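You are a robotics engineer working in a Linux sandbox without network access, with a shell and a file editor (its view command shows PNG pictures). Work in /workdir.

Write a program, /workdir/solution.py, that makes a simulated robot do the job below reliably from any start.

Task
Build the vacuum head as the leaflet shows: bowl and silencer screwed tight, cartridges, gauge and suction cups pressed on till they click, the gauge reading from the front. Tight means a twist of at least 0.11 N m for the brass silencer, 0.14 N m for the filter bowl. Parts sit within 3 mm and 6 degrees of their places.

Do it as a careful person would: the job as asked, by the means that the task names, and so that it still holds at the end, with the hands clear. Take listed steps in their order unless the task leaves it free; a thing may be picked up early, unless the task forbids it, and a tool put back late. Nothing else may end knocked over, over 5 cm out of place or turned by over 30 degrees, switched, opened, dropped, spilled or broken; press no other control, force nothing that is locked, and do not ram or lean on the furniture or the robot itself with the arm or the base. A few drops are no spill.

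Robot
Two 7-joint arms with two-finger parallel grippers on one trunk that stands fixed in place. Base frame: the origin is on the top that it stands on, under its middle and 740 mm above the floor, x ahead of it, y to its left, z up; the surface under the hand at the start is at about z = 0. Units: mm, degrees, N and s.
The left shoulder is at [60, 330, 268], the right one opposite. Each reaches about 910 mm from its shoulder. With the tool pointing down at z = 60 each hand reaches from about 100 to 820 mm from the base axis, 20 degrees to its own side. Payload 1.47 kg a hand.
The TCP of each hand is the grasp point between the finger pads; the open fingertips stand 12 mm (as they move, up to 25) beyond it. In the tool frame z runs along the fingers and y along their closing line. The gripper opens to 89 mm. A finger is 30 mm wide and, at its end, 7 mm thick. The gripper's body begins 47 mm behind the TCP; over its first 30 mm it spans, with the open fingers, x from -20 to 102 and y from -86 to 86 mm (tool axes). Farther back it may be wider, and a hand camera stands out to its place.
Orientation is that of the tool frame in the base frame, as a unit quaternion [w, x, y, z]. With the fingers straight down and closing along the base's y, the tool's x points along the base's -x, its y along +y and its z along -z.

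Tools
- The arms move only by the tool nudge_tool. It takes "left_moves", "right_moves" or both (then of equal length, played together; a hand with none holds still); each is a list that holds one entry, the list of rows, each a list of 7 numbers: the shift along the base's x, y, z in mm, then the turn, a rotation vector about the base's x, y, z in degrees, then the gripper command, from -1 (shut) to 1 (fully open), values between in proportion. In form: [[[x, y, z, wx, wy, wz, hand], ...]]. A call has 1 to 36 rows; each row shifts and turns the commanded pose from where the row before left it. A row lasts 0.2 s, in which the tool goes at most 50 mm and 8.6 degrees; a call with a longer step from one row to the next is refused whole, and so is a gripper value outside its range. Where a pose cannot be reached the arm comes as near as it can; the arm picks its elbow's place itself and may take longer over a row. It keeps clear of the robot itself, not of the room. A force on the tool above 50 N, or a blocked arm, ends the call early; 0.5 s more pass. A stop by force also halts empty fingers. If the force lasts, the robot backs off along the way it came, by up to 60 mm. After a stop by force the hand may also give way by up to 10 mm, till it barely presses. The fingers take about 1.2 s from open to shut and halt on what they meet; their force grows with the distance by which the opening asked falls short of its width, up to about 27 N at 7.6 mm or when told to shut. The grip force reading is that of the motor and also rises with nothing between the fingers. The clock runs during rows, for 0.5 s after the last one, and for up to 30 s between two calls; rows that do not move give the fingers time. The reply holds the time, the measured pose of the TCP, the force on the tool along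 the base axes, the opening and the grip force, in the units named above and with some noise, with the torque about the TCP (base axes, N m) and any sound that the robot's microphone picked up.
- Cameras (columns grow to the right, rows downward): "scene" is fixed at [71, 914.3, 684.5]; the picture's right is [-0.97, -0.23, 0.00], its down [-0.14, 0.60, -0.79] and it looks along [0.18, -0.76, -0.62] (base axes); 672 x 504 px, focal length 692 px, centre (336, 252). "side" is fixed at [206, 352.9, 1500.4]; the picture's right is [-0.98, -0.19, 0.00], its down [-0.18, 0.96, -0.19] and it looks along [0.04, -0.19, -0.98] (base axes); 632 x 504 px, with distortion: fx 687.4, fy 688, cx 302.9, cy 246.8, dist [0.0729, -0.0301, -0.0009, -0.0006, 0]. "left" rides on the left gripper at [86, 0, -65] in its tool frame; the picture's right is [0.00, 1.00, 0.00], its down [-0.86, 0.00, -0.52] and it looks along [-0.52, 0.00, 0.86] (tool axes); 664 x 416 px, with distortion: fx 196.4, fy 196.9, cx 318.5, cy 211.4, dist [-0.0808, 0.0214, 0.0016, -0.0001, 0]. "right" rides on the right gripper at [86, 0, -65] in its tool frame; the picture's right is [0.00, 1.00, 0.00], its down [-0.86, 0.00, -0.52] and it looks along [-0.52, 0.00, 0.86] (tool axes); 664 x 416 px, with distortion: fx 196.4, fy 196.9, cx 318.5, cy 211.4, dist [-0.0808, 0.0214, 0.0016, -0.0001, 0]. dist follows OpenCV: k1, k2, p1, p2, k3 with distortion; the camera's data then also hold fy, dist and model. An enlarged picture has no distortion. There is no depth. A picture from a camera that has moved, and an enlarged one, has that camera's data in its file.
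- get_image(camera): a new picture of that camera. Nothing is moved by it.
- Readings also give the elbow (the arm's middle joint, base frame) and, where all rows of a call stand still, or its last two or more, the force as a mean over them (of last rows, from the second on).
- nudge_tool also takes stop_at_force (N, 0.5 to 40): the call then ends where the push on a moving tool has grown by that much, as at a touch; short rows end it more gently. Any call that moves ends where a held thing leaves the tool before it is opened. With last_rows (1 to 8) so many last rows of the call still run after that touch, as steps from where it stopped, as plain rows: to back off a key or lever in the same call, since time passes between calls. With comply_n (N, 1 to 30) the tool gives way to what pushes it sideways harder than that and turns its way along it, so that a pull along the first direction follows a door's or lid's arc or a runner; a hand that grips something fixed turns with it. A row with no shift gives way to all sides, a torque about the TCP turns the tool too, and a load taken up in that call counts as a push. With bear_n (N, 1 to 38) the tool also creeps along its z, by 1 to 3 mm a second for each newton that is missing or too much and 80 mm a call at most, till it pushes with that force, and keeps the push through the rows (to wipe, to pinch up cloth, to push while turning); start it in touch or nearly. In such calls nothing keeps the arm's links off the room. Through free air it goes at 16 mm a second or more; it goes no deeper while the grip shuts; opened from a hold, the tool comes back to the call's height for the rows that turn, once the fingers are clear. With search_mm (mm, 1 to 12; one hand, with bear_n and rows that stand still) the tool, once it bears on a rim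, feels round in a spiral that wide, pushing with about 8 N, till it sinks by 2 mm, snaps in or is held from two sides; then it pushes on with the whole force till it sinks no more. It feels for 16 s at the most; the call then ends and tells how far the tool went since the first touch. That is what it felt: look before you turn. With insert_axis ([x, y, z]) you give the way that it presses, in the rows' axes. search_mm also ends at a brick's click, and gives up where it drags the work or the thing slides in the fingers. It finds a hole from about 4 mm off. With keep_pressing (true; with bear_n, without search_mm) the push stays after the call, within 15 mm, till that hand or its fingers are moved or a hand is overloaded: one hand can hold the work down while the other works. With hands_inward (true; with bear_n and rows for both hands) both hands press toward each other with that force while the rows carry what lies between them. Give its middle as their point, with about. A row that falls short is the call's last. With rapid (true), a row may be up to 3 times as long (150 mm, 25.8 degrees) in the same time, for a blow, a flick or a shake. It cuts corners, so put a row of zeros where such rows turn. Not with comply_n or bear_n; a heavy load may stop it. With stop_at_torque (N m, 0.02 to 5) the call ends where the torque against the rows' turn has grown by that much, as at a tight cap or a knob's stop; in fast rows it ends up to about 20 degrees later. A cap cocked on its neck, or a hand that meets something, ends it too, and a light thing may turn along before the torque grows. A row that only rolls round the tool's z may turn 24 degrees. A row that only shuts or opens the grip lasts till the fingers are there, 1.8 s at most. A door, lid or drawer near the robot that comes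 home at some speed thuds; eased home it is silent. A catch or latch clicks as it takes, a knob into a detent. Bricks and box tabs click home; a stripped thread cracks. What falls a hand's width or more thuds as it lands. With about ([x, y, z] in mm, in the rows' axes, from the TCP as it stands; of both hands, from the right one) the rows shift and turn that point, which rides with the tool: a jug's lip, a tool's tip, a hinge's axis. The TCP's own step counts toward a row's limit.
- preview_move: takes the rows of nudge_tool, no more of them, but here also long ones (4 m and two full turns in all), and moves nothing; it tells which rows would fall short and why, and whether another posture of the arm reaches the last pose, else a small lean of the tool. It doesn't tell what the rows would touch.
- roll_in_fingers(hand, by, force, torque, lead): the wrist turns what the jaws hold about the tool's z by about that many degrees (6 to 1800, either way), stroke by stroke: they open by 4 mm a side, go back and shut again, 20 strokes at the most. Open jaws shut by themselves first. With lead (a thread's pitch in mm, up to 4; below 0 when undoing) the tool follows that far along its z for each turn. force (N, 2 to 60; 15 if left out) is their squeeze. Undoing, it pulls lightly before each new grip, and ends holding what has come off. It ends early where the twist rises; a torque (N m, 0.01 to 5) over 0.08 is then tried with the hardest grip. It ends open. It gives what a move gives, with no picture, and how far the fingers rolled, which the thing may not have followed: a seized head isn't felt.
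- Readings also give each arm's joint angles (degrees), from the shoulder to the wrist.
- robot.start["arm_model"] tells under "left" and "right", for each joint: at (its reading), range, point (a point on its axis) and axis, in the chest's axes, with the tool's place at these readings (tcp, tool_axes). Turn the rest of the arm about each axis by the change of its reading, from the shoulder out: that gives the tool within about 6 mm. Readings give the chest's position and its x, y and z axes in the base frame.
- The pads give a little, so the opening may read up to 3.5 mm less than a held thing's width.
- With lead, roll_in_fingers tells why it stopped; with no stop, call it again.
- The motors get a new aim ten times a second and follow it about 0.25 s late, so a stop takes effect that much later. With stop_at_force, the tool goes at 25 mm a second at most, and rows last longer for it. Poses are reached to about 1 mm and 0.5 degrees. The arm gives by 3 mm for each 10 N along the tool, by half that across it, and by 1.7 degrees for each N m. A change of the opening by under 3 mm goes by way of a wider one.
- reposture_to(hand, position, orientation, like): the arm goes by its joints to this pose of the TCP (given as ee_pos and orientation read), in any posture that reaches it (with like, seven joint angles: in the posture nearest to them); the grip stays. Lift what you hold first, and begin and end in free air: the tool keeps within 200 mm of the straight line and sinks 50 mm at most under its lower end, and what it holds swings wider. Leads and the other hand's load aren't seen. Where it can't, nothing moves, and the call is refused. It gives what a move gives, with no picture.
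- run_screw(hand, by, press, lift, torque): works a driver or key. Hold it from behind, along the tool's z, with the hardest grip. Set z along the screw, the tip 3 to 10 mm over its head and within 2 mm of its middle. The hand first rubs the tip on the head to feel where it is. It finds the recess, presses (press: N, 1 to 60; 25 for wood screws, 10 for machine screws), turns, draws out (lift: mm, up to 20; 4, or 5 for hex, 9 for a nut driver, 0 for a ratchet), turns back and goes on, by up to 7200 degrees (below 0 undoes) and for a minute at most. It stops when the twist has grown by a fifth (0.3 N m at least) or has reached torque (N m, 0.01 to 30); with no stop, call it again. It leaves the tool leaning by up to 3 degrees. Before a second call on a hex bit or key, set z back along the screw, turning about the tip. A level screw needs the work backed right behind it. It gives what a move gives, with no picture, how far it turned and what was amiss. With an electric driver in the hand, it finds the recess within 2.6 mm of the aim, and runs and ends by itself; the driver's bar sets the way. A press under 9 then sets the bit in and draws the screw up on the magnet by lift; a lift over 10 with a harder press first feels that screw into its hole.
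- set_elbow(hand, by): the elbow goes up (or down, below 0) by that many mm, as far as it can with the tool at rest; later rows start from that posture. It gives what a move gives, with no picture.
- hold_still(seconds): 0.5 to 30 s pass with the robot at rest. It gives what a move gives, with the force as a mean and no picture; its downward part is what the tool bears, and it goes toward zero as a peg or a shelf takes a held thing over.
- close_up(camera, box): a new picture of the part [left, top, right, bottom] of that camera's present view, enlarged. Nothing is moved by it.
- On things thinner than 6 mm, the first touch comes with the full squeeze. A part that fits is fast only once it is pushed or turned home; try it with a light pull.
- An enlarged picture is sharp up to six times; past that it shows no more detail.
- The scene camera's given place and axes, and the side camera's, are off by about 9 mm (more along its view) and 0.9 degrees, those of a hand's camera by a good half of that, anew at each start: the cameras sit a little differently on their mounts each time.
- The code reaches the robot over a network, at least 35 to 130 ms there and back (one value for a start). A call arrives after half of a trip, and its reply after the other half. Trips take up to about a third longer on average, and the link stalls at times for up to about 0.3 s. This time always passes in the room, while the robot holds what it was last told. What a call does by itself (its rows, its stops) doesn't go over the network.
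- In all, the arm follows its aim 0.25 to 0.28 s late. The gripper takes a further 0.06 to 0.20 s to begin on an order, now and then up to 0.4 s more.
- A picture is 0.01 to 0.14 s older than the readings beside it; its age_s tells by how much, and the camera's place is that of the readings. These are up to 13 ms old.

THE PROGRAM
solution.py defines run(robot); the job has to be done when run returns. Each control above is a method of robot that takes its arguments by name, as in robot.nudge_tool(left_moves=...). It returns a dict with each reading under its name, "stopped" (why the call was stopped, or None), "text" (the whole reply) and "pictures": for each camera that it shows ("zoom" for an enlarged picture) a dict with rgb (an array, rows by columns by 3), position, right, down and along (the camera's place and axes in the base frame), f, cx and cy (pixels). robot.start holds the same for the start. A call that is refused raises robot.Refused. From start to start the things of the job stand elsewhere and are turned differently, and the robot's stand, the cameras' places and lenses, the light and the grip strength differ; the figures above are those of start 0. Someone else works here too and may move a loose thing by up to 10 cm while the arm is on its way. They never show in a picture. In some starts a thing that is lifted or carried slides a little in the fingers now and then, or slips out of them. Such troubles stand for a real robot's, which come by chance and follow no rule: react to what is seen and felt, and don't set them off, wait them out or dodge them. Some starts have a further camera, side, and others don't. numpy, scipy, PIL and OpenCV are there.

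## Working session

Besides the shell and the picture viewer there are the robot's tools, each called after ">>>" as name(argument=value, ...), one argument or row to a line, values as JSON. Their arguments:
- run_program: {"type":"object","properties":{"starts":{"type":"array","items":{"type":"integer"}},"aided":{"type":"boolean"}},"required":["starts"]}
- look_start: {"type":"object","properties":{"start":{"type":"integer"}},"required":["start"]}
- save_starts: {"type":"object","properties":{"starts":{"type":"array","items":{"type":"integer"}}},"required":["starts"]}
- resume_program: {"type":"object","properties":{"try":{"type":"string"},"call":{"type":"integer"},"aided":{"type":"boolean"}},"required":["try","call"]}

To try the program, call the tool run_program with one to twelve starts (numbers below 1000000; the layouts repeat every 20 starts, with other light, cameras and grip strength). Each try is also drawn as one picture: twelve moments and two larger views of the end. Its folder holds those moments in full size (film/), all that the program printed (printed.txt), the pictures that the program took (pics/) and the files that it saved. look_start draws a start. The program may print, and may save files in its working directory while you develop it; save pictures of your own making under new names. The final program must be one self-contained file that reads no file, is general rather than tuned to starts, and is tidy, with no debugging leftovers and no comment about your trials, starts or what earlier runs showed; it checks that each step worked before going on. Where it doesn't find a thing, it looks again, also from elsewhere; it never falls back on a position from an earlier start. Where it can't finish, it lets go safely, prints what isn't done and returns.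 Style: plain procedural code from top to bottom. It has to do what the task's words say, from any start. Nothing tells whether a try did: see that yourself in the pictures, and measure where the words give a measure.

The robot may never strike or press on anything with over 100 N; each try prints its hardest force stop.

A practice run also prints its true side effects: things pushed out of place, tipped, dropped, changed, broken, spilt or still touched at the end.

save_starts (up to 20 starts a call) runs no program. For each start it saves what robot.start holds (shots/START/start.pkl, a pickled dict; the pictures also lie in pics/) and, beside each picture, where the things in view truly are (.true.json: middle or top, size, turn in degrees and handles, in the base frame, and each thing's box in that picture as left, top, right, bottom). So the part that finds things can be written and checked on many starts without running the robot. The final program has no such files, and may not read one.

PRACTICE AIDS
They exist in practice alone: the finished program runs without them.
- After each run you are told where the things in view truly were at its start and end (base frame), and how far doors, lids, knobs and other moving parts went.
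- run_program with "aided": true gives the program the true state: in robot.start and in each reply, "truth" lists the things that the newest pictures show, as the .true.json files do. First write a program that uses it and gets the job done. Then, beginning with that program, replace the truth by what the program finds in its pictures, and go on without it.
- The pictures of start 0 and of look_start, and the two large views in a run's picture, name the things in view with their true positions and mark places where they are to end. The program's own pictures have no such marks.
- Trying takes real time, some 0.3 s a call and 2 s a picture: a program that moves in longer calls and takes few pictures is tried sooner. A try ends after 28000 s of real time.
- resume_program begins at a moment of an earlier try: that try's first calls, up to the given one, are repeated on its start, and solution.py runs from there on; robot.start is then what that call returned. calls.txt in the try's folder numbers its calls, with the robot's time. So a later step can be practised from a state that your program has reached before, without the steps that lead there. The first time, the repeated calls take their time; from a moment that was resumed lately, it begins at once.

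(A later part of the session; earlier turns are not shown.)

```bash
cd /workdir; cat src/35_parts.py src/40_room.py src/45_finding.py
```

```text
# ---------------------------------------------------------------- the parts

class Kind(SimpleNamespace):
    """The shape, colours and grip of one sort of part."""
    __eq__, __hash__ = object.__eq__, object.__hash__


def stretch(start, end, spacing=3.0):
    """Points and tangents of a straight edge."""
    start, end = np.asarray(start, float), np.asarray(end, float)
    count = int(np.ceil(np.linalg.norm(end - start) / spacing))
    points = start + np.outer((np.arange(count) + 0.5) / count, end - start)
    return points, np.tile(unit(end - start), (count, 1))


def joined(pieces):
    return [np.concatenate(column) for column in zip(*pieces)]


def round_kind(name, profile, tilts, **facts):
    """A turned part. Each corner of its profile is (radius, height, colour from there on)."""
    corners = np.array([corner[:2] for corner in profile], float)
    runs = unit(np.diff(corners, axis=0))
    rims, skin = [], []
    for k, (radius, z, colour) in enumerate(profile):
        sharp = k in (0, len(runs)) or runs[k - 1, 0] * runs[k, 1] - runs[k - 1, 1] * runs[k, 0] > 0.5
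        if radius > 0 and (sharp or colour != profile[k - 1][2]):
            rims.append(circle([0, 0, z], radius, int(2 * radius) + 4))
        if colour:
            for r, _, height in stretch([radius, 0, z], np.insert(corners[k + 1], 1, 0), 7.0)[0]:
                ring = circle([0, 0, height], r, int(r) + 2)[0]
                normals = unit(ring * [1, 1, 0]) * runs[k, 1] - UP * runs[k, 0]
                skin.append((ring, normals, np.full(len(ring), colour, object)))
    walls = [(low, high) for low, high in zip(corners, corners[1:]) if high[1] - low[1] > 2.5]
    return Kind(name=name, corners=corners, core=np.zeros(2), rims=joined(rims), skin=joined(skin),
                walls=walls, tilts=tilts, height=corners[-1, 1], radius=corners[:, 0].max(), **facts)


def bar_kind(name, **facts):
    """A flat bar, 110 by 28 by 12 with round corners, with a hole for each post."""
    core, rims = np.array([50.0, 9.0]), []
    for z in (0.0, 12.0):
        points, tangents = circle([0, 0, z], 5.0, 12)
        rims.append((points + np.sign(points.round(3)) * [*core, 0], tangents))
        for side in (1, -1):
            rims += [stretch([-50, 14 * side, z], [50, 14 * side, z], 5.0),
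                     stretch([55 * side, -9, z], [55 * side, 9, z]), circle([37 * side, 0, z], 6.3, 16)]
    top = np.array([[x, y, 12.0] for x in (-49, -24, -12, 0, 12, 24, 49) for y in (-10, -3, 3, 10)])
    return Kind(name=name, corners=np.array([[5.0, 0.0], [5.0, 12.0]]), core=core, rims=joined(rims),
                skin=[top, np.tile(UP, (len(top), 1)), np.full(len(top), "metal", object)],
                walls=[], tilts=(0.0,), height=12.0, radius=5.0, **facts)


# tilts: the ways it can lie; hold: the height at which it is gripped; width: its width there.
ELEMENT = round_kind("filter element", [(5.7, 0, "pale"), (12, 0, "pale"), (12, 36, "pale"), (5.7, 36, None)],
                     (0.0, 90.0), key="plain", hold=28.0, width=24.0)
BOWL = round_kind("filter bowl", [(18, 0, "dark"), (22.5, 0, "dark"), (22.5, 12, "dark"), (20.3, 12, "plain"),
                                  (20.1, 42.5, "plain"), (0, 43, None)],
                  (0.0, 94.0, 180.0), key="plain", hold=30.0, width=40.6)
SILENCER = round_kind("silencer", [(0, 0, "brass"), (6.4, 0, "brass"), (6.4, 10, "brass"), (11.6, 10, "brass"),
                                   (11.6, 18, "brass"), (10.5, 18, "brass"), (10.5, 48, "brass"), (0, 48, None)],
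                      (0.0, 91.0, 180.0), key="brass", hold=33.0, width=21.0)
CARTRIDGE = round_kind("cartridge", [(0, 0, "pale"), (7, 0.4, "pale"), (8, 4, "pale"), (8, 21.5, "green"),
                                     (10.4, 21.8, "green"), (10.3, 42.6, "green"), (0, 43, None)],
                       (0.0, 90.0, 180.0), key="green", hold=35.0, width=21.0)
GAUGE = round_kind("gauge", [(0, 0, None), (4.9, 0, None), (4.9, 18, None), (8, 18, None), (8, 26, "dark"),
                             (19.7, 26.5, "dark"), (19.7, 45.6, "dark"), (18.4, 46, "bright"), (0, 46, None)],
                   (0.0, 90.0, 60.0, 180.0), key="plain", hold=37.0, width=40.0)
SLEEVE = round_kind("sleeve", [(5.7, 0, "orange"), (11, 0, "orange"), (11, 40, "orange"), (5.7, 40, None)],
                    (0.0, 90.0), key="orange", hold=30.0, width=22.0)
CUP = round_kind("suction cup", [(4.7, 0, "plain"), (12, 0, "plain"), (12, 14, "blue"), (12.5, 17, "blue"),
                                 (19.1, 21.7, "blue"), (12.5, 26.5, "blue"), (19.1, 31, "blue"),
                                 (12.5, 35.5, "blue"), (20.5, 42.5, "blue"), (0, 42.5, None)],
                 (0.0, 87.0, 71.0, 180.0), key="blue", hold=27.0, width=41.0)
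BAR = bar_kind("tie bar", key="plain", hold=10.0, width=28.0)
KINDS = (CUP, SLEEVE, CARTRIDGE, SILENCER, GAUGE, BOWL, BAR, ELEMENT)


def tilt_of(pose):
    return np.degrees(np.arctan2(pose[:3, 2] @ level(yaw_of(pose)), pose[2, 2]))


def yaw_of(pose):
    return wrap(heading(pose[:3, 1]) - 90.0)


def middle_of(part):
    return apply(part.pose, UP * part.kind.height / 2)


def shaded(kind, points, eye):
    """Which of a part's own points its own body hides from the eye (all in its frame)."""
    probes = points[:, None] + np.geomspace(1.0, 50.0, 16)[:, None] * unit(eye - points)[:, None]
    out = np.linalg.norm(np.maximum(np.abs(probes[..., :2]) - kind.core, 0.0), axis=-1)
    body = np.interp(probes[..., 2], kind.corners[:, 1], kind.corners[:, 0], left=-1.0, right=-1.0)
    return (out < body - 0.2).any(1)


def outline(kind, eye):
    """Points and tangents, in the part's frame, of the edges that an eye there sees."""
    pieces = [kind.rims]
    for (r0, z0), (r1, z1) in kind.walls:
        cos = (r0 + (r1 - r0) / (z1 - z0) * (eye[2] - z0)) / max(np.hypot(*eye[:2]), 1e-6)
        if abs(cos) < 1:
            for side in (1, -1):
                spoke = level(heading(eye) + side * np.degrees(np.arccos(cos)))
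                pieces.append(stretch(r0 * spoke + z0 * UP, r1 * spoke + z1 * UP))
    points, tangents = joined(pieces)
    seen = ~shaded(kind, points, eye)
    return points[seen], tangents[seen]


# ---------------------------------------------------------------- what stands in the way

RACK_X, RACK_HOLES = -145.0, (78.0, 30.0, -18.0, -74.0)
LEAFLET_HALF_WIDTH, LEAFLET_SLOPE = 210.0, np.tan(np.radians(60.0))


def prism(pose, x, y, half_x, half_y, radius, top, slope=0.0):
    """An upright box with rounded edges that stands on the table; its top may rise along x."""
    return [*apply(pose, [x, y, 0.0])[:2], *pose[:2, 0], half_x, half_y, radius, top, slope]


def prism_of(part):
    """An upright prism round a part."""
    kind, flat = part.kind, frame(middle_of(part) * [1, 1, 0], yaw_of(part.pose))
    points = apply(np.linalg.inv(flat) @ part.pose, kind.rims[0])
    if kind is BAR or abs(part.pose[2, 2]) > 0.98:
        return prism(flat, 0, 0, *kind.core, kind.radius, points[:, 2].max())
    return prism(flat, 0, 0, *np.abs(points[:, :2]).max(0), 0.0, points[:, 2].max())


def block_prism():
    return prism(cell.block, 0, 0, 62, 160, 0, BLOCK_TOP)


def rack_prism():
    return prism(cell.block, RACK_X, 0, 16, 100, 0, 22)


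def furniture():
    """The leaflet, the wall behind it and the robot's own stand."""
    base = np.eye(4)
    things = [prism(cell.leaflet, 95, 0, 95, LEAFLET_HALF_WIDTH, 0, 95 * LEAFLET_SLOPE + 3, LEAFLET_SLOPE),
              prism(cell.block, 420, 0, 50, 900, 0, 900),
              prism(base, 0, 0, 0, 0, 53, 70), prism(base, 0, 0, 77, 29, 0, 124), prism(base, 0, 0, 0, 0, 22, 600)]
    for shoulder in cell.shoulder.values():
        things += [prism(base, *shoulder[:2], 0, 0, 67, 14), prism(base, *shoulder[:2], 0, 0, 52, 330)]
    return things


def fixtures():
    """All that stays where it is: the furniture, the rack, the block and the parts fitted to it."""
    block = cell.block
    return (furniture() + [block_prism(), prism(block, 0, 0, 65, 186, 0, 6), rack_prism(),
                           prism(block, RACK_X, 0, 17, 123, 0, 6), prism(block, *FILTER_PORT, 0, 0, 18, 57),
                           prism(block, *FILTER_PORT, 0, 0, 6, 73)]
            + [prism(block, *post, 0, 0, 5, 120) for post in POSTS] + [prism_of(part) for part in cell.fitted])


def distances(prisms, points):
    """From each point to the nearest prism; below 0 inside one."""
    x, y, cos, sin, half_x, half_y, radius, top, slope = np.array(prisms, np.float32).T
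    points = np.asarray(points, np.float32)
    dx, dy = points[..., :1] - x, points[..., 1:2] - y
    along = dx * cos + dy * sin
    out_x, out_y = np.abs(along) - half_x, np.abs(dy * cos - dx * sin) - half_y
    beside = np.hypot(np.maximum(out_x, 0), np.maximum(out_y, 0)) + np.minimum(np.maximum(out_x, out_y), 0) - radius
    above = (points[..., 2:] - top - slope * along) / np.hypot(1, slope)
    return (np.hypot(np.maximum(beside, 0), np.maximum(above, 0)) + np.minimum(np.maximum(beside, above), 0)).min(-1)


def hand_boxes(gap):
    """The gripper as boxes in the tool frame, each as its lowest and highest corner."""
    tip, boxes = finger_reach(gap), []
    for side in (1, -1):
        for half_x, thick, front, back in ((15, 8, 0, 7), (15, 14, 7, 40), (15, 26, 38, 48), (10, 42, 48, 85)):
            boxes.append([[-half_x, side * gap / 2, tip - back], [half_x, side * (gap / 2 + thick), tip - front]])
    boxes += [[[-20, -52, -77], [20, 52, -47]], [[-32, -52, -150], [32, 52, -77]],
              [[-52, -18, -130], [-20, 18, -77]], [[30, -6, -125], [72, 6, -78]],
              [[70, -15, -92], [104, 15, -54]], [[-40, -40, -285], [40, 40, -150]]]
    return np.sort(np.array(boxes, float), axis=1)


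def hand_points(gap):
    """Points along the edges of the gripper's boxes."""
    points = []
    for low, high in hand_boxes(gap):
        spacing = 6.0 if high[2] > -20 else 12.0 if high[2] > -100 else 25.0
        axes = [np.linspace(a, b, int(np.ceil((b - a) / spacing)) + 1) for a, b in zip(low, high)]
        grid = np.stack(np.meshgrid(*axes), -1).reshape(-1, 3)
        points.append(grid[((grid == low) | (grid == high)).sum(1) >= 2])
    return np.concatenate(points)


def hidden(view, points, prisms):
    """Which points are out of the picture, or behind a prism or the hand's own fingers."""
    eye = camera_pose(view)[0][:3, 3]
    probes = points[:, None] + np.arange(3.0, 200.0, 7.0)[:, None] * unit(eye - points)[:, None]
    before_eye = np.arange(3.0, 200.0, 7.0) < np.linalg.norm(eye - points, axis=1)[:, None]
    behind = ((distances(prisms, probes) < -0.5) & before_eye).any(1)
    start, end = apply(np.linalg.inv(view.tool), eye), apply(np.linalg.inv(view.tool), points)
    crossings = (hand_boxes(view.gap + 1.0)[:9, :, None] - start) / (end - start + 1e-9)
    enters, leaves = crossings.min(1).max(-1), crossings.max(1).min(-1)
    fingers = ((enters < leaves) & (enters < 1.0) & (leaves > 0.0)).any(0)
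    return behind | fingers | ~in_picture(view, project(view, points))


def paint(view, prisms, margin):
    """The pixels that these prisms cover."""
    mask = np.zeros(view.rgb.shape[:2], np.uint8)
    pose = camera_pose(view)[0]
    for x, y, cos, sin, half_x, half_y, radius, top, slope in prisms:
        ring = circle([0, 0, 0], radius + margin, 16)[0]
        ring = ring + np.sign(ring + 1e-6) * [half_x, half_y, 0]
        ring = np.concatenate([ring + share * (np.roll(ring, 1, 0) - ring) for share in np.arange(8) / 8])
        points = np.concatenate([ring + np.outer(top + margin + slope * ring[:, 0], UP) * share
                                 for share in np.linspace(0, 1, 9)])
        points = apply(frame([x, y, 0], heading([cos, sin])), points)
        ahead = points[unit(points - pose[:3, 3]) @ pose[:3, 2] > 0.2]
        if len(ahead) > 2:
            cv2.fillConvexPoly(mask, cv2.convexHull(project(view, ahead).astype(np.int32)), 1)
    return mask > 0


def find_leaflet(views):
    """The middle of the leaflet's foot: where its outline has paper inside and table outside."""
    sides = [[[s / LEAFLET_SLOPE, side * (LEAFLET_HALF_WIDTH + out), s] for side in (1, -1)
              for s in np.arange(10.0, 130.0, 15.0)] for out in (-5.0, 5.0)]
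    foot = [[[x, y, z] for y in np.arange(-195.0, 200.0, 30.0)] for x, z in ((3.0, 5.0), (-6.0, 0.0))]
    inside, outside = np.array(foot[0] + sides[0]), np.array(foot[1] + sides[1])

    def best_of(centre, shifts, yaws):
        shifts, best = np.column_stack([shifts, np.zeros(len(shifts))]), (-1.0, None)
        for yaw in yaws:
            votes = np.zeros(len(shifts))
            for view in views:
                paper = colour_mask(view, "plain")
                pixels = [project(view, apply(frame(centre, yaw), edge) + shifts[:, None]) for edge in (inside, outside)]
                votes += (nearest(paper, pixels[0]) & ~nearest(paper, pixels[1]) & in_picture(view, pixels[0])).sum(1)
            best = max(best, (votes.max(), frame(centre + shifts[votes.argmax()], yaw)), key=lambda found: found[0])
        return best[1]

    rough = best_of(apply(cell.block, [170, 0, 0]), square_of_shifts(110.0, 5.0), np.arange(-24.0, 25.0, 2.0))
    return best_of(rough[:3, 3], square_of_shifts(8.0, 1.0), yaw_of(rough) + np.arange(-2.0, 2.1, 0.5))


# ---------------------------------------------------------------- finding parts in a picture

SURE, LIKELY = 0.62, 0.4  # how well a part has to match a picture
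RACKED = {CARTRIDGE: 4.0, GAUGE: 4.0, SILENCER: 10.0}  # the height of a foot in the rack


def floor_at(spot):
    return BLOCK_TOP if distances([block_prism()], spot * [1, 1, 0]) < 0 else 0.0


def floors_under(view, seed, kind, tilt):
    """The heights at which a part seen at this pixel may rest: table, rack hole or block."""
    floors = [z for z in (0.0, BLOCK_TOP) if floor_at(on_plane(view, seed, z + 20.0)) == z]
    if tilt == 0 and kind in RACKED and distances([rack_prism()], on_plane(view, seed, 40.0) * [1, 1, 0]) < 6.0:
        floors.append(RACKED[kind])
    return floors


def at_rest(kind, spot, yaw=0.0, tilt=0.0, floor=0.0):
    """A part's pose as it rests with its middle over the spot."""
    pose = frame(yaw=yaw, tilt=tilt)
    pose[:2, 3] = spot[:2] - pose[:2, 2] * kind.height / 2
    pose[2, 3] = floor - (kind.rims[0] @ pose[2, :3]).min()
    return pose


def lowest_z(kind, pose):
    return apply(pose, kind.rims[0])[:, 2].min()


def eye_in(view, pose):
    return apply(np.linalg.inv(pose), camera_pose(view)[0][:3, 3])


def seen_outline(view, kind, pose, prisms=None):
    """The part's edge points in its own frame, with their pixels and normals, and the share in sight."""
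    points, tangents = outline(kind, eye_in(view, pose))
    open_to_view = np.ones(len(points), bool) if prisms is None else ~hidden(view, apply(pose, points), prisms)
    points, tangents = points[open_to_view], tangents[open_to_view]
    return (points, *picture_normals(view, apply(pose, points), tangents @ pose[:3, :3].T), open_to_view.mean())


def colour_match(view, kind, pose, shifts, prisms=None):
    """For each shift in the picture, the share of the part's surface that has the right colour."""
    points, normals, colours = kind.skin
    eye = eye_in(view, pose)
    facing = (unit(eye - points) * normals).sum(1) - 0.25
    seen = (facing > 0) & ~shaded(kind, points, eye)
    if prisms is not None:
        seen[seen] = ~hidden(view, apply(pose, points[seen]), prisms)
    pixels, colours, facing = project(view, apply(pose, points[seen])), colours[seen], facing[seen]
    right = np.zeros(len(shifts))
    for colour in set(colours):
        right += nearest(colour_mask(view, colour), pixels[colours == colour] + shifts[:, None]) @ facing[colours == colour]
    return right / max(facing.sum(), 1.0)


def blur_for(view, pose, mm):
    return max(float(round(mm * pixels_per_mm(view, pose[:3, 3]))), 1.0)


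def likeness(view, kind, pose, prisms):
    """From 0 to 1: how well the picture shows such a part at this pose."""
    _, pixels, normals, in_sight = seen_outline(view, kind, pose, prisms)
    if in_sight < 0.25:
        return 0.0
    crowding = (np.linalg.norm(pixels - pixels[:, None], axis=2) < 2.5 * pixels_per_mm(view, pose[:3, 3])).sum(1)
    edges = np.average(edge_strength(view, pixels, normals, blur_for(view, pose, 0.4)), weights=1.0 / crowding)
    return edges * colour_match(view, kind, pose, np.zeros((1, 2)), prisms)[0] * min(in_sight / 0.7, 1.0)


def fit_outline(view, kind, pose_of, spread, prisms, reaches=(3.0, 1.5, 1.0)):
    """The pose, out of the family pose_of(values), whose outline lies on the picture's edges."""
    values = np.zeros(len(spread))
    for reach in reaches:
        points, pixels, normals, _ = seen_outline(view, kind, pose_of(values), prisms)
        if len(points) < 12:
            break
        scale = pixels_per_mm(view, pose_of(values)[:3, 3])
        edges, weight = nearest_edges(view, pixels, normals, max(reach * scale, 1.5))

        def misfit(trial):
            apart = ((project(view, apply(pose_of(trial), points)) - edges) * normals).sum(1) / scale
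            return np.r_[apart * weight, trial / spread]

        values = least_squares(misfit, values, loss="soft_l1", f_scale=0.3, max_nfev=12).x
    return pose_of(values)


def refined(view, kind, pose, prisms):
    """The resting part near this pose that fits the picture best."""
    spot, yaw, tilt = apply(pose, UP * kind.height / 2), yaw_of(pose), round(tilt_of(pose))
    floor = lowest_z(kind, pose)
    pose = fit_outline(view, kind, lambda v: at_rest(kind, spot + [v[0], v[1], 0], yaw + v[2], tilt, floor),
                       [50.0, 50.0, 100.0], prisms)
    return SimpleNamespace(kind=kind, pose=pose, score=likeness(view, kind, pose, prisms), dial=0.0)


def rough_match(view, kind, seed, yaw, tilt, floor):
    """The best place near the seed pixel for a part that lies this way, and how well it fits."""
    spot = on_plane(view, seed, floor + (0.7 * kind.height if tilt == 0 else kind.radius))
    pose = at_rest(kind, spot, yaw, tilt, floor)
    scale = pixels_per_mm(view, spot)
    shifts = square_of_shifts((40.0 if kind is BAR else 16.0) * scale, 1.6 * scale)
    colour = colour_match(view, kind, pose, shifts)
    some = np.argsort(-colour)[:120]
    _, pixels, normals, _ = seen_outline(view, kind, pose)
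    match = colour[some] * edge_strength(view, pixels + shifts[some, None], normals, blur_for(view, pose, 1.0)).mean(1)
    moved = on_plane(view, project(view, spot) + shifts[some[match.argmax()]], spot[2])
    return match.max(), shifted(pose, moved - spot)


def can_be_there(part):
    """Whether the part stands in a hole of the rack, or rests clear of the fixtures."""
    floor, middle = lowest_z(part.kind, part.pose), middle_of(part)
    if 1.0 < floor < 20.0:
        holes = apply(cell.block, [[RACK_X, y, 0.0] for y in RACK_HOLES])
        return np.linalg.norm((holes - middle)[:, :2], axis=1).min() < 8.0
    return (abs(floor - floor_at(middle)) < 1.0 and middle[0] > 0.0
            and distances(fixtures(), apply(part.pose, part.kind.rims[0]) + 3.0 * UP).min() > -4.0)


def part_at(view, seed, kinds, prisms):
    """The part of these kinds that best explains the picture at the seed pixel, if any does."""
    ways = [(kind, tilt, floor) for kind in kinds for tilt in kind.tilts
            for floor in floors_under(view, seed, kind, tilt)]
    best = None
    for kind, tilt, floor in sorted(ways, key=lambda way: way[1]):
        if tilt and best and best.score > SURE:
            break
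        yaws = np.arange(0, 180, 5) if kind is BAR else np.arange(0, 360, 15) if tilt % 180 else [0]
        fit, pose = max((rough_match(view, kind, seed, yaw, tilt, floor) for yaw in yaws), key=lambda m: m[0])
        if fit > LIKELY / 2:
            part = refined(view, kind, pose, prisms)
            part.score -= 0.04 * bool(tilt) + (0.15 if kind.key == "plain" else 0.05) * (floor == BLOCK_TOP)
            if part.score > (best.score if best else LIKELY) and can_be_there(part):
                best = part
    return best


def dial_heading(view, pose):
    """Where the gauge's red needle points, about the gauge's own axis."""
    spokes = np.array([circle(UP * GAUGE.height, radius, 360)[0] for radius in np.arange(5.0, 14.0)])
    colours = log_colour(view.rgb)
    pixels = project(view, apply(pose, spokes))
    redness = sample(colours[..., 1], pixels) - 0.2 * sample(colours[..., 0], pixels)
    return float(gaussian_filter1d(redness.mean(0), 2.0, mode="wrap").argmax())


def parts_in(view, kinds):
    """All loose parts of these kinds that the picture shows."""
    prisms, found = fixtures(), []
    ignored = paint(view, furniture() + [prism_of(part) for part in cell.fitted], 2.0)
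    fittings = paint(view, [rack_prism(), prism(cell.block, RACK_X, 0, 17, 123, 0, 5),
                            prism(cell.block, 0, 0, 65, 186, 0, 5)], 2.0)
    block = paint(view, [block_prism()], 2.0)
    scale = pixels_per_mm(view, on_plane(view, np.array(view.rgb.shape[1::-1]) / 2, 20.0))
    for key in dict.fromkeys(kind.key for kind in kinds):
        mask = colour_mask(view, key) & ~ignored
        seeds = []
        if key == "plain":
            mask &= np.where(block, colour_mask(view, "bright"), ~fittings)
            mask &= ~paint(view, [prism_of(part) for part in found], 0.0)
            seeds.append(project(view, apply(cell.block, [RACK_X, RACK_HOLES[3], 36.0])))
        amount = cv2.GaussianBlur(mask.astype(np.float32), (0, 0), 6.0 * scale, borderType=cv2.BORDER_CONSTANT)
        peaks = (amount > 0.2) & (amount >= cv2.dilate(amount, np.ones((int(20 * scale) | 1,) * 2)))
        seeds += list(cv2.connectedComponentsWithStats(peaks.astype(np.uint8))[3][1:])
        for seed in seeds:
            spot = on_plane(view, seed, 20.0)
            known = found and distances([prism_of(part) for part in found], spot * [1, 1, 0]) < 0
            if not known and spot[0] > 0 and abs(spot[1]) < 900 and not hidden(view, (spot + 35 * UP)[None], furniture())[0]:
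                part = part_at(view, seed, [kind for kind in kinds if kind.key == key], prisms)
                if part:
                    found.append(part)
    for part in found:
        if part.kind is GAUGE:
            part.dial = dial_heading(view, part.pose)
    return distinct(found)


def distinct(parts):
    """Of parts that would take up the same room, the best seen."""
    kept = []
    for part in sorted(parts, key=lambda part: -part.score):
        if not kept or distances([prism_of(other) for other in kept], middle_of(part) * [1, 1, 0]) > 4.0:
            kept.append(part)
    return kept
```

```bash
cd /workdir; cat src/50_travel.py src/55_survey.py src/60_planning.py
```

```text
# ---------------------------------------------------------------- moving about

def obstacles(but=None):
    return fixtures() + [prism_of(part) for part in cell.parts if part is not but]


def clear_route(hand, start, goal, gap, load=None, but=None):
    """The lowest route on which the hand, and the part that it holds, pass well over everything."""
    points = hand_points(gap)[::3]
    if load:
        points = np.concatenate([points, apply(load.held, load.kind.rims[0][::4])])
    prisms = obstacles(but) if cell.leaflet is not None else None
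    for height in (125.0, 170.0, 215.0, 265.0, 320.0) if prisms else (215.0,):
        poses = route(hand, start, goal, height, 30.0 if load else 42.0)
        level_part = [pose for pose in poses if pose[2, 3] > height - 1.0]
        if not prisms:
            return poses
        room = np.array([distances(prisms, apply(pose, points)).min() for pose in level_part])
        at_ends = min(distances(prisms, apply(at_height(end, 320.0), points)).min() for end in (start, goal))
        if room.min() > min(22.0, at_ends - 1.0):
            break
    return poses


def travel(hand, goal, gap=None):
    """Moves the hand to the goal over all that stands on the table."""
    load = cell.holding[hand]
    opening = load.kind.width if load else max(cell.gap[hand], gap or 0.0)
    if not follow(hand, clear_route(hand, cell.aim[hand], goal, opening, load), gap):
        raise Trouble("the %s arm was stopped: %s" % (hand, cell.reply["stopped"]))
    if np.linalg.norm(measured(hand)[:3, 3] - goal[:3, 3]) > 10.0:
        raise Trouble("the %s arm fell short" % hand)


def rest_pose(hand):
    outward = 55.0 * SIDE[hand]
    return tool_frame(cell.shoulder[hand] * [1, 1, 0] + 330.0 * level(outward) + UP * 330.0, outward)


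def park(hand):
    """Takes the arm out to its own side."""
    rest = rest_pose(hand)
    if np.linalg.norm(cell.aim[hand][:3, 3] - rest[:3, 3]) > 20.0:
        follow(hand, clear_route(hand, cell.aim[hand], rest, cell.gap[hand]))


def work_with(hand):
    """Sends the other arm aside and takes the block's place as this arm has measured it."""
    park("left" if hand == "right" else "right")
    cell.hand, cell.block = hand, cell.block_for.get(hand, cell.block)


def viewpoint(hand, spot, height, yaw):
    """The pose nearest to this one, fingers down, that the arm takes with ease."""
    out = (spot - cell.shoulder[hand]) * [1, 1, 0]
    radius = np.clip(np.linalg.norm(out), 250.0, 740.0 - 0.38 * height)
    return tool_frame(cell.shoulder[hand] * [1, 1, 0] + radius * unit(out) + UP * height,
                      heading(out) + np.clip(wrap(yaw - heading(out)), -135.0, 135.0))


# ---------------------------------------------------------------- looking round

STOCK = {ELEMENT: 1, SILENCER: 1, BOWL: 1, CARTRIDGE: 2, GAUGE: 1, SLEEVE: 4, BAR: 2, CUP: 4}
LOOKOUTS = ((-30, 30), (-30, 300), (70, 90), (-170, 140), (120, 330), (-170, 360), (0, 520))


def find_block():
    """Sets the block's rough pose from the first pictures, or else from new ones."""
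    score, block = max((block_in(view_of(hand, cell.lens[hand])) for hand in HANDS), key=lambda found: found[0])
    for hand, y in [(hand, y * SIDE[hand]) for y in (0.0, 250.0, 480.0) for hand in HANDS]:
        if score > 0.6:
            break
        work_with(hand)
        travel(hand, viewpoint(hand, np.array([380.0, y, 0.0]), 350.0, 90.0 * SIDE[hand]))
        score, block = block_in(look(hand, np.array([380.0, y, 0.0]), 300.0))
    if score <= 0.6:
        raise Trouble("the block was not found")
    cell.block = block


def calibrate(hand):
    """Looks at the block's rings from four sides to learn the camera's mounting and the block's pose."""
    for more in (0.0, 25.0):
        views = []
        for y, height, turn in ((0, 150, -120), (-110, 165, -40), (0, 250, 40), (110, 165, 120)):
            spot = apply(cell.block, [0, -y * SIDE[hand], 0])
            yaw = heading(spot - cell.shoulder[hand]) - SIDE[hand] * (turn - more)
            travel(hand, viewpoint(hand, spot, height + more, yaw))
            views.append(look(hand, apply(cell.block, UP * BLOCK_TOP), 105.0))
        cell.mount_error[hand] = np.zeros(7)
        block, agreeing = fit_rings(views, cell.block)
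        if agreeing > 0.75:
            cell.block = cell.block_for[hand] = block
            return
    raise Trouble("the block's rings were not made out")


def overview(hand, spot):
    """A wide picture of the table round the spot."""
    work_with(hand)
    travel(hand, viewpoint(hand, spot, 340.0, 90.0 * SIDE[hand]), FULL_GAP)
    return look(hand, apply(measured(hand), [10.0, 0.0, 340.0]), 235.0)


def lookout(hand, x, y):
    return apply(cell.block, [x, y * SIDE[hand], 0.0])


def still_loose(kind):
    in_hand = [load for load in cell.holding.values() if load]
    return STOCK[kind] - sum(part.kind is kind for part in cell.fitted + in_hand)


def known(kind):
    return [part for part in cell.parts if part.kind is kind]


def take_stock(view):
    """Brings the list of loose parts up to date with a picture."""
    fresh, prisms = parts_in(view, [kind for kind in KINDS if still_loose(kind)]), fixtures()
    older = []
    for part in cell.parts:
        same = [new for new in fresh if new.kind is part.kind and np.linalg.norm(middle_of(new) - middle_of(part)) < 12]
        others = prisms + [prism_of(other) for other in cell.parts if other is not part]
        gone = (seen_outline(view, part.kind, part.pose, others)[3] > 0.8
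                and refined(view, part.kind, part.pose, others).score < 0.6 * LIKELY)
        if not same and not gone:
            older.append(part)
    cell.parts = distinct(fresh + older)
    ranked = sorted(cell.parts, key=lambda part: -part.score - 0.1 * any(part is new for new in fresh))
    cell.parts = [part for kind in KINDS for part in [p for p in ranked if p.kind is kind][:still_loose(kind)]]
    return fresh


def search(kinds, near=None):
    """Looks from one place after another, first where a part was last, till all of these kinds are seen."""
    hands = sorted(HANDS, key=lambda hand: hand != cell.hand)
    spots = [(hand, lookout(hand, *spot)) for some in (LOOKOUTS[:2], LOOKOUTS[2:]) for hand in hands for spot in some]
    for hand, spot in ([] if near is None else [(cell.hand, near)]) + spots:
        if all(sum(part.score > LIKELY + 0.05 for part in known(kind)) >= still_loose(kind) for kind in kinds):
            return
        take_stock(overview(hand, spot))


def look_round():
    """Finds the block, the leaflet and the loose parts."""
    find_block()
    views = []
    for hand in ("right", "left"):
        work_with(hand)
        calibrate(hand)
        views += [overview(hand, lookout(hand, *spot)) for spot in LOOKOUTS[:2]]
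    cell.leaflet = find_leaflet(views)
    for view in views:
        take_stock(view)
    search(KINDS)


# ---------------------------------------------------------------- choosing a grip

SLACK = 14.0  # how much wider than a part the fingers come down
LEAST_ROOM = 2.5


def grip_on(kind, tilt, pitch, aside=0.0):
    """The part's pose in the tool frame when it rests at this tilt and is gripped at this pitch."""
    pose = at_rest(kind, np.zeros(3), 0.0, tilt)
    hold = apply(pose, UP * kind.hold) + [aside, 0.0, 0.0]
    depth = min(14.0 if tilt else 8.0, hold[2] - 2.0)
    corner = -12.0 * np.clip(pitch / 45.0, -1, 1)
    tool = tool_frame([0, 0, 0], 0.0, pitch)
    above_lowest = (15.0 - abs(corner)) * abs(np.sin(np.radians(pitch)))
    tool[:3, 3] = hold - apply(tool, [corner, 0.0, finger_reach(kind.width)]) + UP * (above_lowest - depth)
    return np.linalg.inv(tool) @ pose


def grips_between(kind, from_tilt, to_tilt):
    """The grips worth trying for a move from one way of resting to another."""
    lying = [tilt for tilt in (from_tilt, to_tilt) if tilt % 180]
    if lying:
        pitches = (0, 20, -20) if from_tilt == to_tilt else (45, -45, 40, -40, 50, -50)
        return [grip_on(kind, side * lying[0], pitch) for side in (1, -1) for pitch in pitches]
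    asides = (0, 20, -20) if kind is BAR else (0,)
    return [grip_on(kind, from_tilt, pitch, aside) for pitch in (0, 15, -15, 30, -30) for aside in asides]


def crowding(tool, points, prisms):
    """A cost for how near the hand comes to things; infinite if it would touch."""
    points = apply(tool, points)
    room = distances(prisms, points)
    if room.min() < LEAST_ROOM or points[:, 2].min() < 1.0:
        return np.inf
    near = np.maximum(14.0 - room, 0.0) ** 2
    return near.max() / 20.0 + near.sum() / 500.0


def strain(hand, tool):
    """A cost for how near the arm comes to the ends of its range; infinite beyond them."""
    span, last_joint, wrist = posture(hand, tool)
    span_above = posture(hand, at_height(tool, max(tool[2, 3] + 50.0, 190.0)))[0]
    if span < 115.0 or span_above > 645.0 or abs(last_joint) > 170.0 or distances(furniture()[:2], wrist) < 55.0:
        return np.inf
    return ((max(220.0 - span, 0.0) / 30.0) ** 2 + (max(span_above - 580.0, 0.0) / 30.0) ** 2
            + (max(abs(last_joint) - 100.0, 0.0) / 25.0) ** 2 + abs(yaw_and_pitch(tool)[1]) / 12.0)


def stances(kind, pose, held, prisms, spins=None):
    """The ways to have the hand at a part with this grip: (spin about its axis, tool pose, cost for each hand)."""
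    if spins is None:
        spins = (0, 180) if kind is BAR or abs(pose[2, 2]) < 0.9 else range(0, 360, 15)
    points = hand_points(kind.width + SLACK)
    prisms = [p for p in prisms if distances([p], at_height(pose, 0.0)[:3, 3]) < 260.0]
    found = []
    for spin in spins:
        tool = pose @ frame(yaw=spin) @ np.linalg.inv(held)
        costs = {hand: strain(hand, tool) if tool[2, 2] < -0.6 else np.inf for hand in HANDS}
        if min(costs.values()) < np.inf:
            near = crowding(tool, points, prisms)
            found.append((spin, tool, {hand: cost + near for hand, cost in costs.items()}))
    return found


def moves_for(part, goals, aligned):
    """All ways to take the part to one of the goals; aligned, the gauge must end reading from the front."""
    kind, prisms, moves = part.kind, obstacles(but=part), []
    for held in grips_between(kind, abs(round(tilt_of(part.pose))), abs(round(tilt_of(goals[0])))):
        picks = [pick for pick in stances(kind, part.pose, held, prisms) if min(pick[2].values()) < np.inf]
        for goal in goals if picks else []:
            places = None if aligned else stances(kind, goal, held, prisms)
            for spin, grasp, pick_cost in picks:
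                for goal_spin, release, place_cost in (
                        stances(kind, goal, held, prisms, [spin + FRONT_DIAL - part.dial]) if aligned else places):
                    turn = abs(wrap(yaw_and_pitch(release)[0] - yaw_and_pitch(grasp)[0])) / 200.0
                    way = np.linalg.norm(release[:3, 3] - grasp[:3, 3]) / 200.0
                    doubt = 10.0 * max(0.5 - part.score, 0.0) + abs(held[0, 3]) / 10.0 * (kind is BAR)
                    moves += [SimpleNamespace(hand=hand, part=part, held=held, grasp=grasp, release=release,
                                              goal=goal @ frame(yaw=goal_spin),
                                              cost=pick_cost[hand] + place_cost[hand] + turn + way + doubt
                                              + 0.7 * (hand != cell.hand))
                              for hand in HANDS if pick_cost[hand] + place_cost[hand] < np.inf]
    return moves


def over(tool):
    """The pose above a grip from which the part is looked at."""
    return shifted(tool, UP * 70.0)


def first_feasible(moves, entry):
    """The cheapest move that the robot says it can make; moves like one that it cannot are passed over."""
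    moves = sorted(moves, key=lambda move: move.cost)
    for hand in dict.fromkeys(move.hand for move in moves):
        work_with(hand)
        failed = []
        for move in moves:
            if len(failed) >= 14:
                break
            if move.hand != hand or any(np.allclose(end, bad, atol=0.2) for end in (move.grasp, move.release)
                                        for bad in failed):
                continue
            kind, hover = move.part.kind, shifted(move.release, UP * entry)
            load = SimpleNamespace(kind=kind, held=move.held)
            way = clear_route(hand, cell.aim[hand], over(move.grasp), kind.width + SLACK)
            way += line(over(move.grasp), move.grasp, 25.0)
            if not reachable(hand, way):
                failed.append(move.grasp)
                continue
            way += clear_route(hand, move.grasp, hover, kind.width, load, move.part) + line(hover, move.release, 25.0)
            if reachable(hand, way):
                return move
            failed.append(move.release)
    return None


def free_spots(seat, but=None):
    """A few roomy places on the table from which an arm can go on to the seat."""
    spots = np.array([[x, y, 0.0] for x in np.arange(180.0, 600.0, 30.0) for y in np.arange(-450.0, 680.0, 30.0)])
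    room = distances(obstacles(but), spots)
    reach = np.array([np.linalg.norm((spots - cell.shoulder[hand])[:, :2], axis=1) for hand in HANDS
                      if np.linalg.norm((seat[:3, 3] - cell.shoulder[hand])[:2]) < 670.0])
    cost = (np.linalg.norm(spots - seat[:3, 3], axis=1) + 5.0 * np.maximum(90.0 - room, 0.0)
            + 1000.0 * ((room < 45.0) | ~((reach > 260.0) & (reach < 590.0)).any(0)))
    chosen = []
    for spot in spots[np.argsort(cost)]:
        if len(chosen) < 4 and all(np.linalg.norm(spot - other) > 130.0 for other in chosen):
            chosen.append(spot)
    return chosen


def next_move(step):
    """Straight to the seat if that can be done; else to a free spot, standing if possible, else lying."""
    kind, seat = step.kind, seat_of(step)
    standing = [part for part in known(kind) if part.pose[2, 2] > 0.99]
    move = first_feasible([move for part in standing for move in moves_for(part, [seat], kind is GAUGE)],
                          step.entry + HOVER)
    if move:
        move.to_seat = True
        return move
    for tilt in kind.tilts[:2]:
        moves = []
        for part in known(kind):
            rests = abs(round(tilt_of(part.pose)))
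            lies = rests if tilt and rests % 180 else tilt
            goals = [at_rest(kind, spot, yaw, lies) for spot in free_spots(seat, part)
                     for yaw in (range(0, 360, 45) if lies or kind is BAR else [0])]
            if rests - lies < 180:
                moves += moves_for(part, goals, False)
        move = first_feasible(moves, HOVER)
        if move:
            move.to_seat = False
            return move
    return None
```

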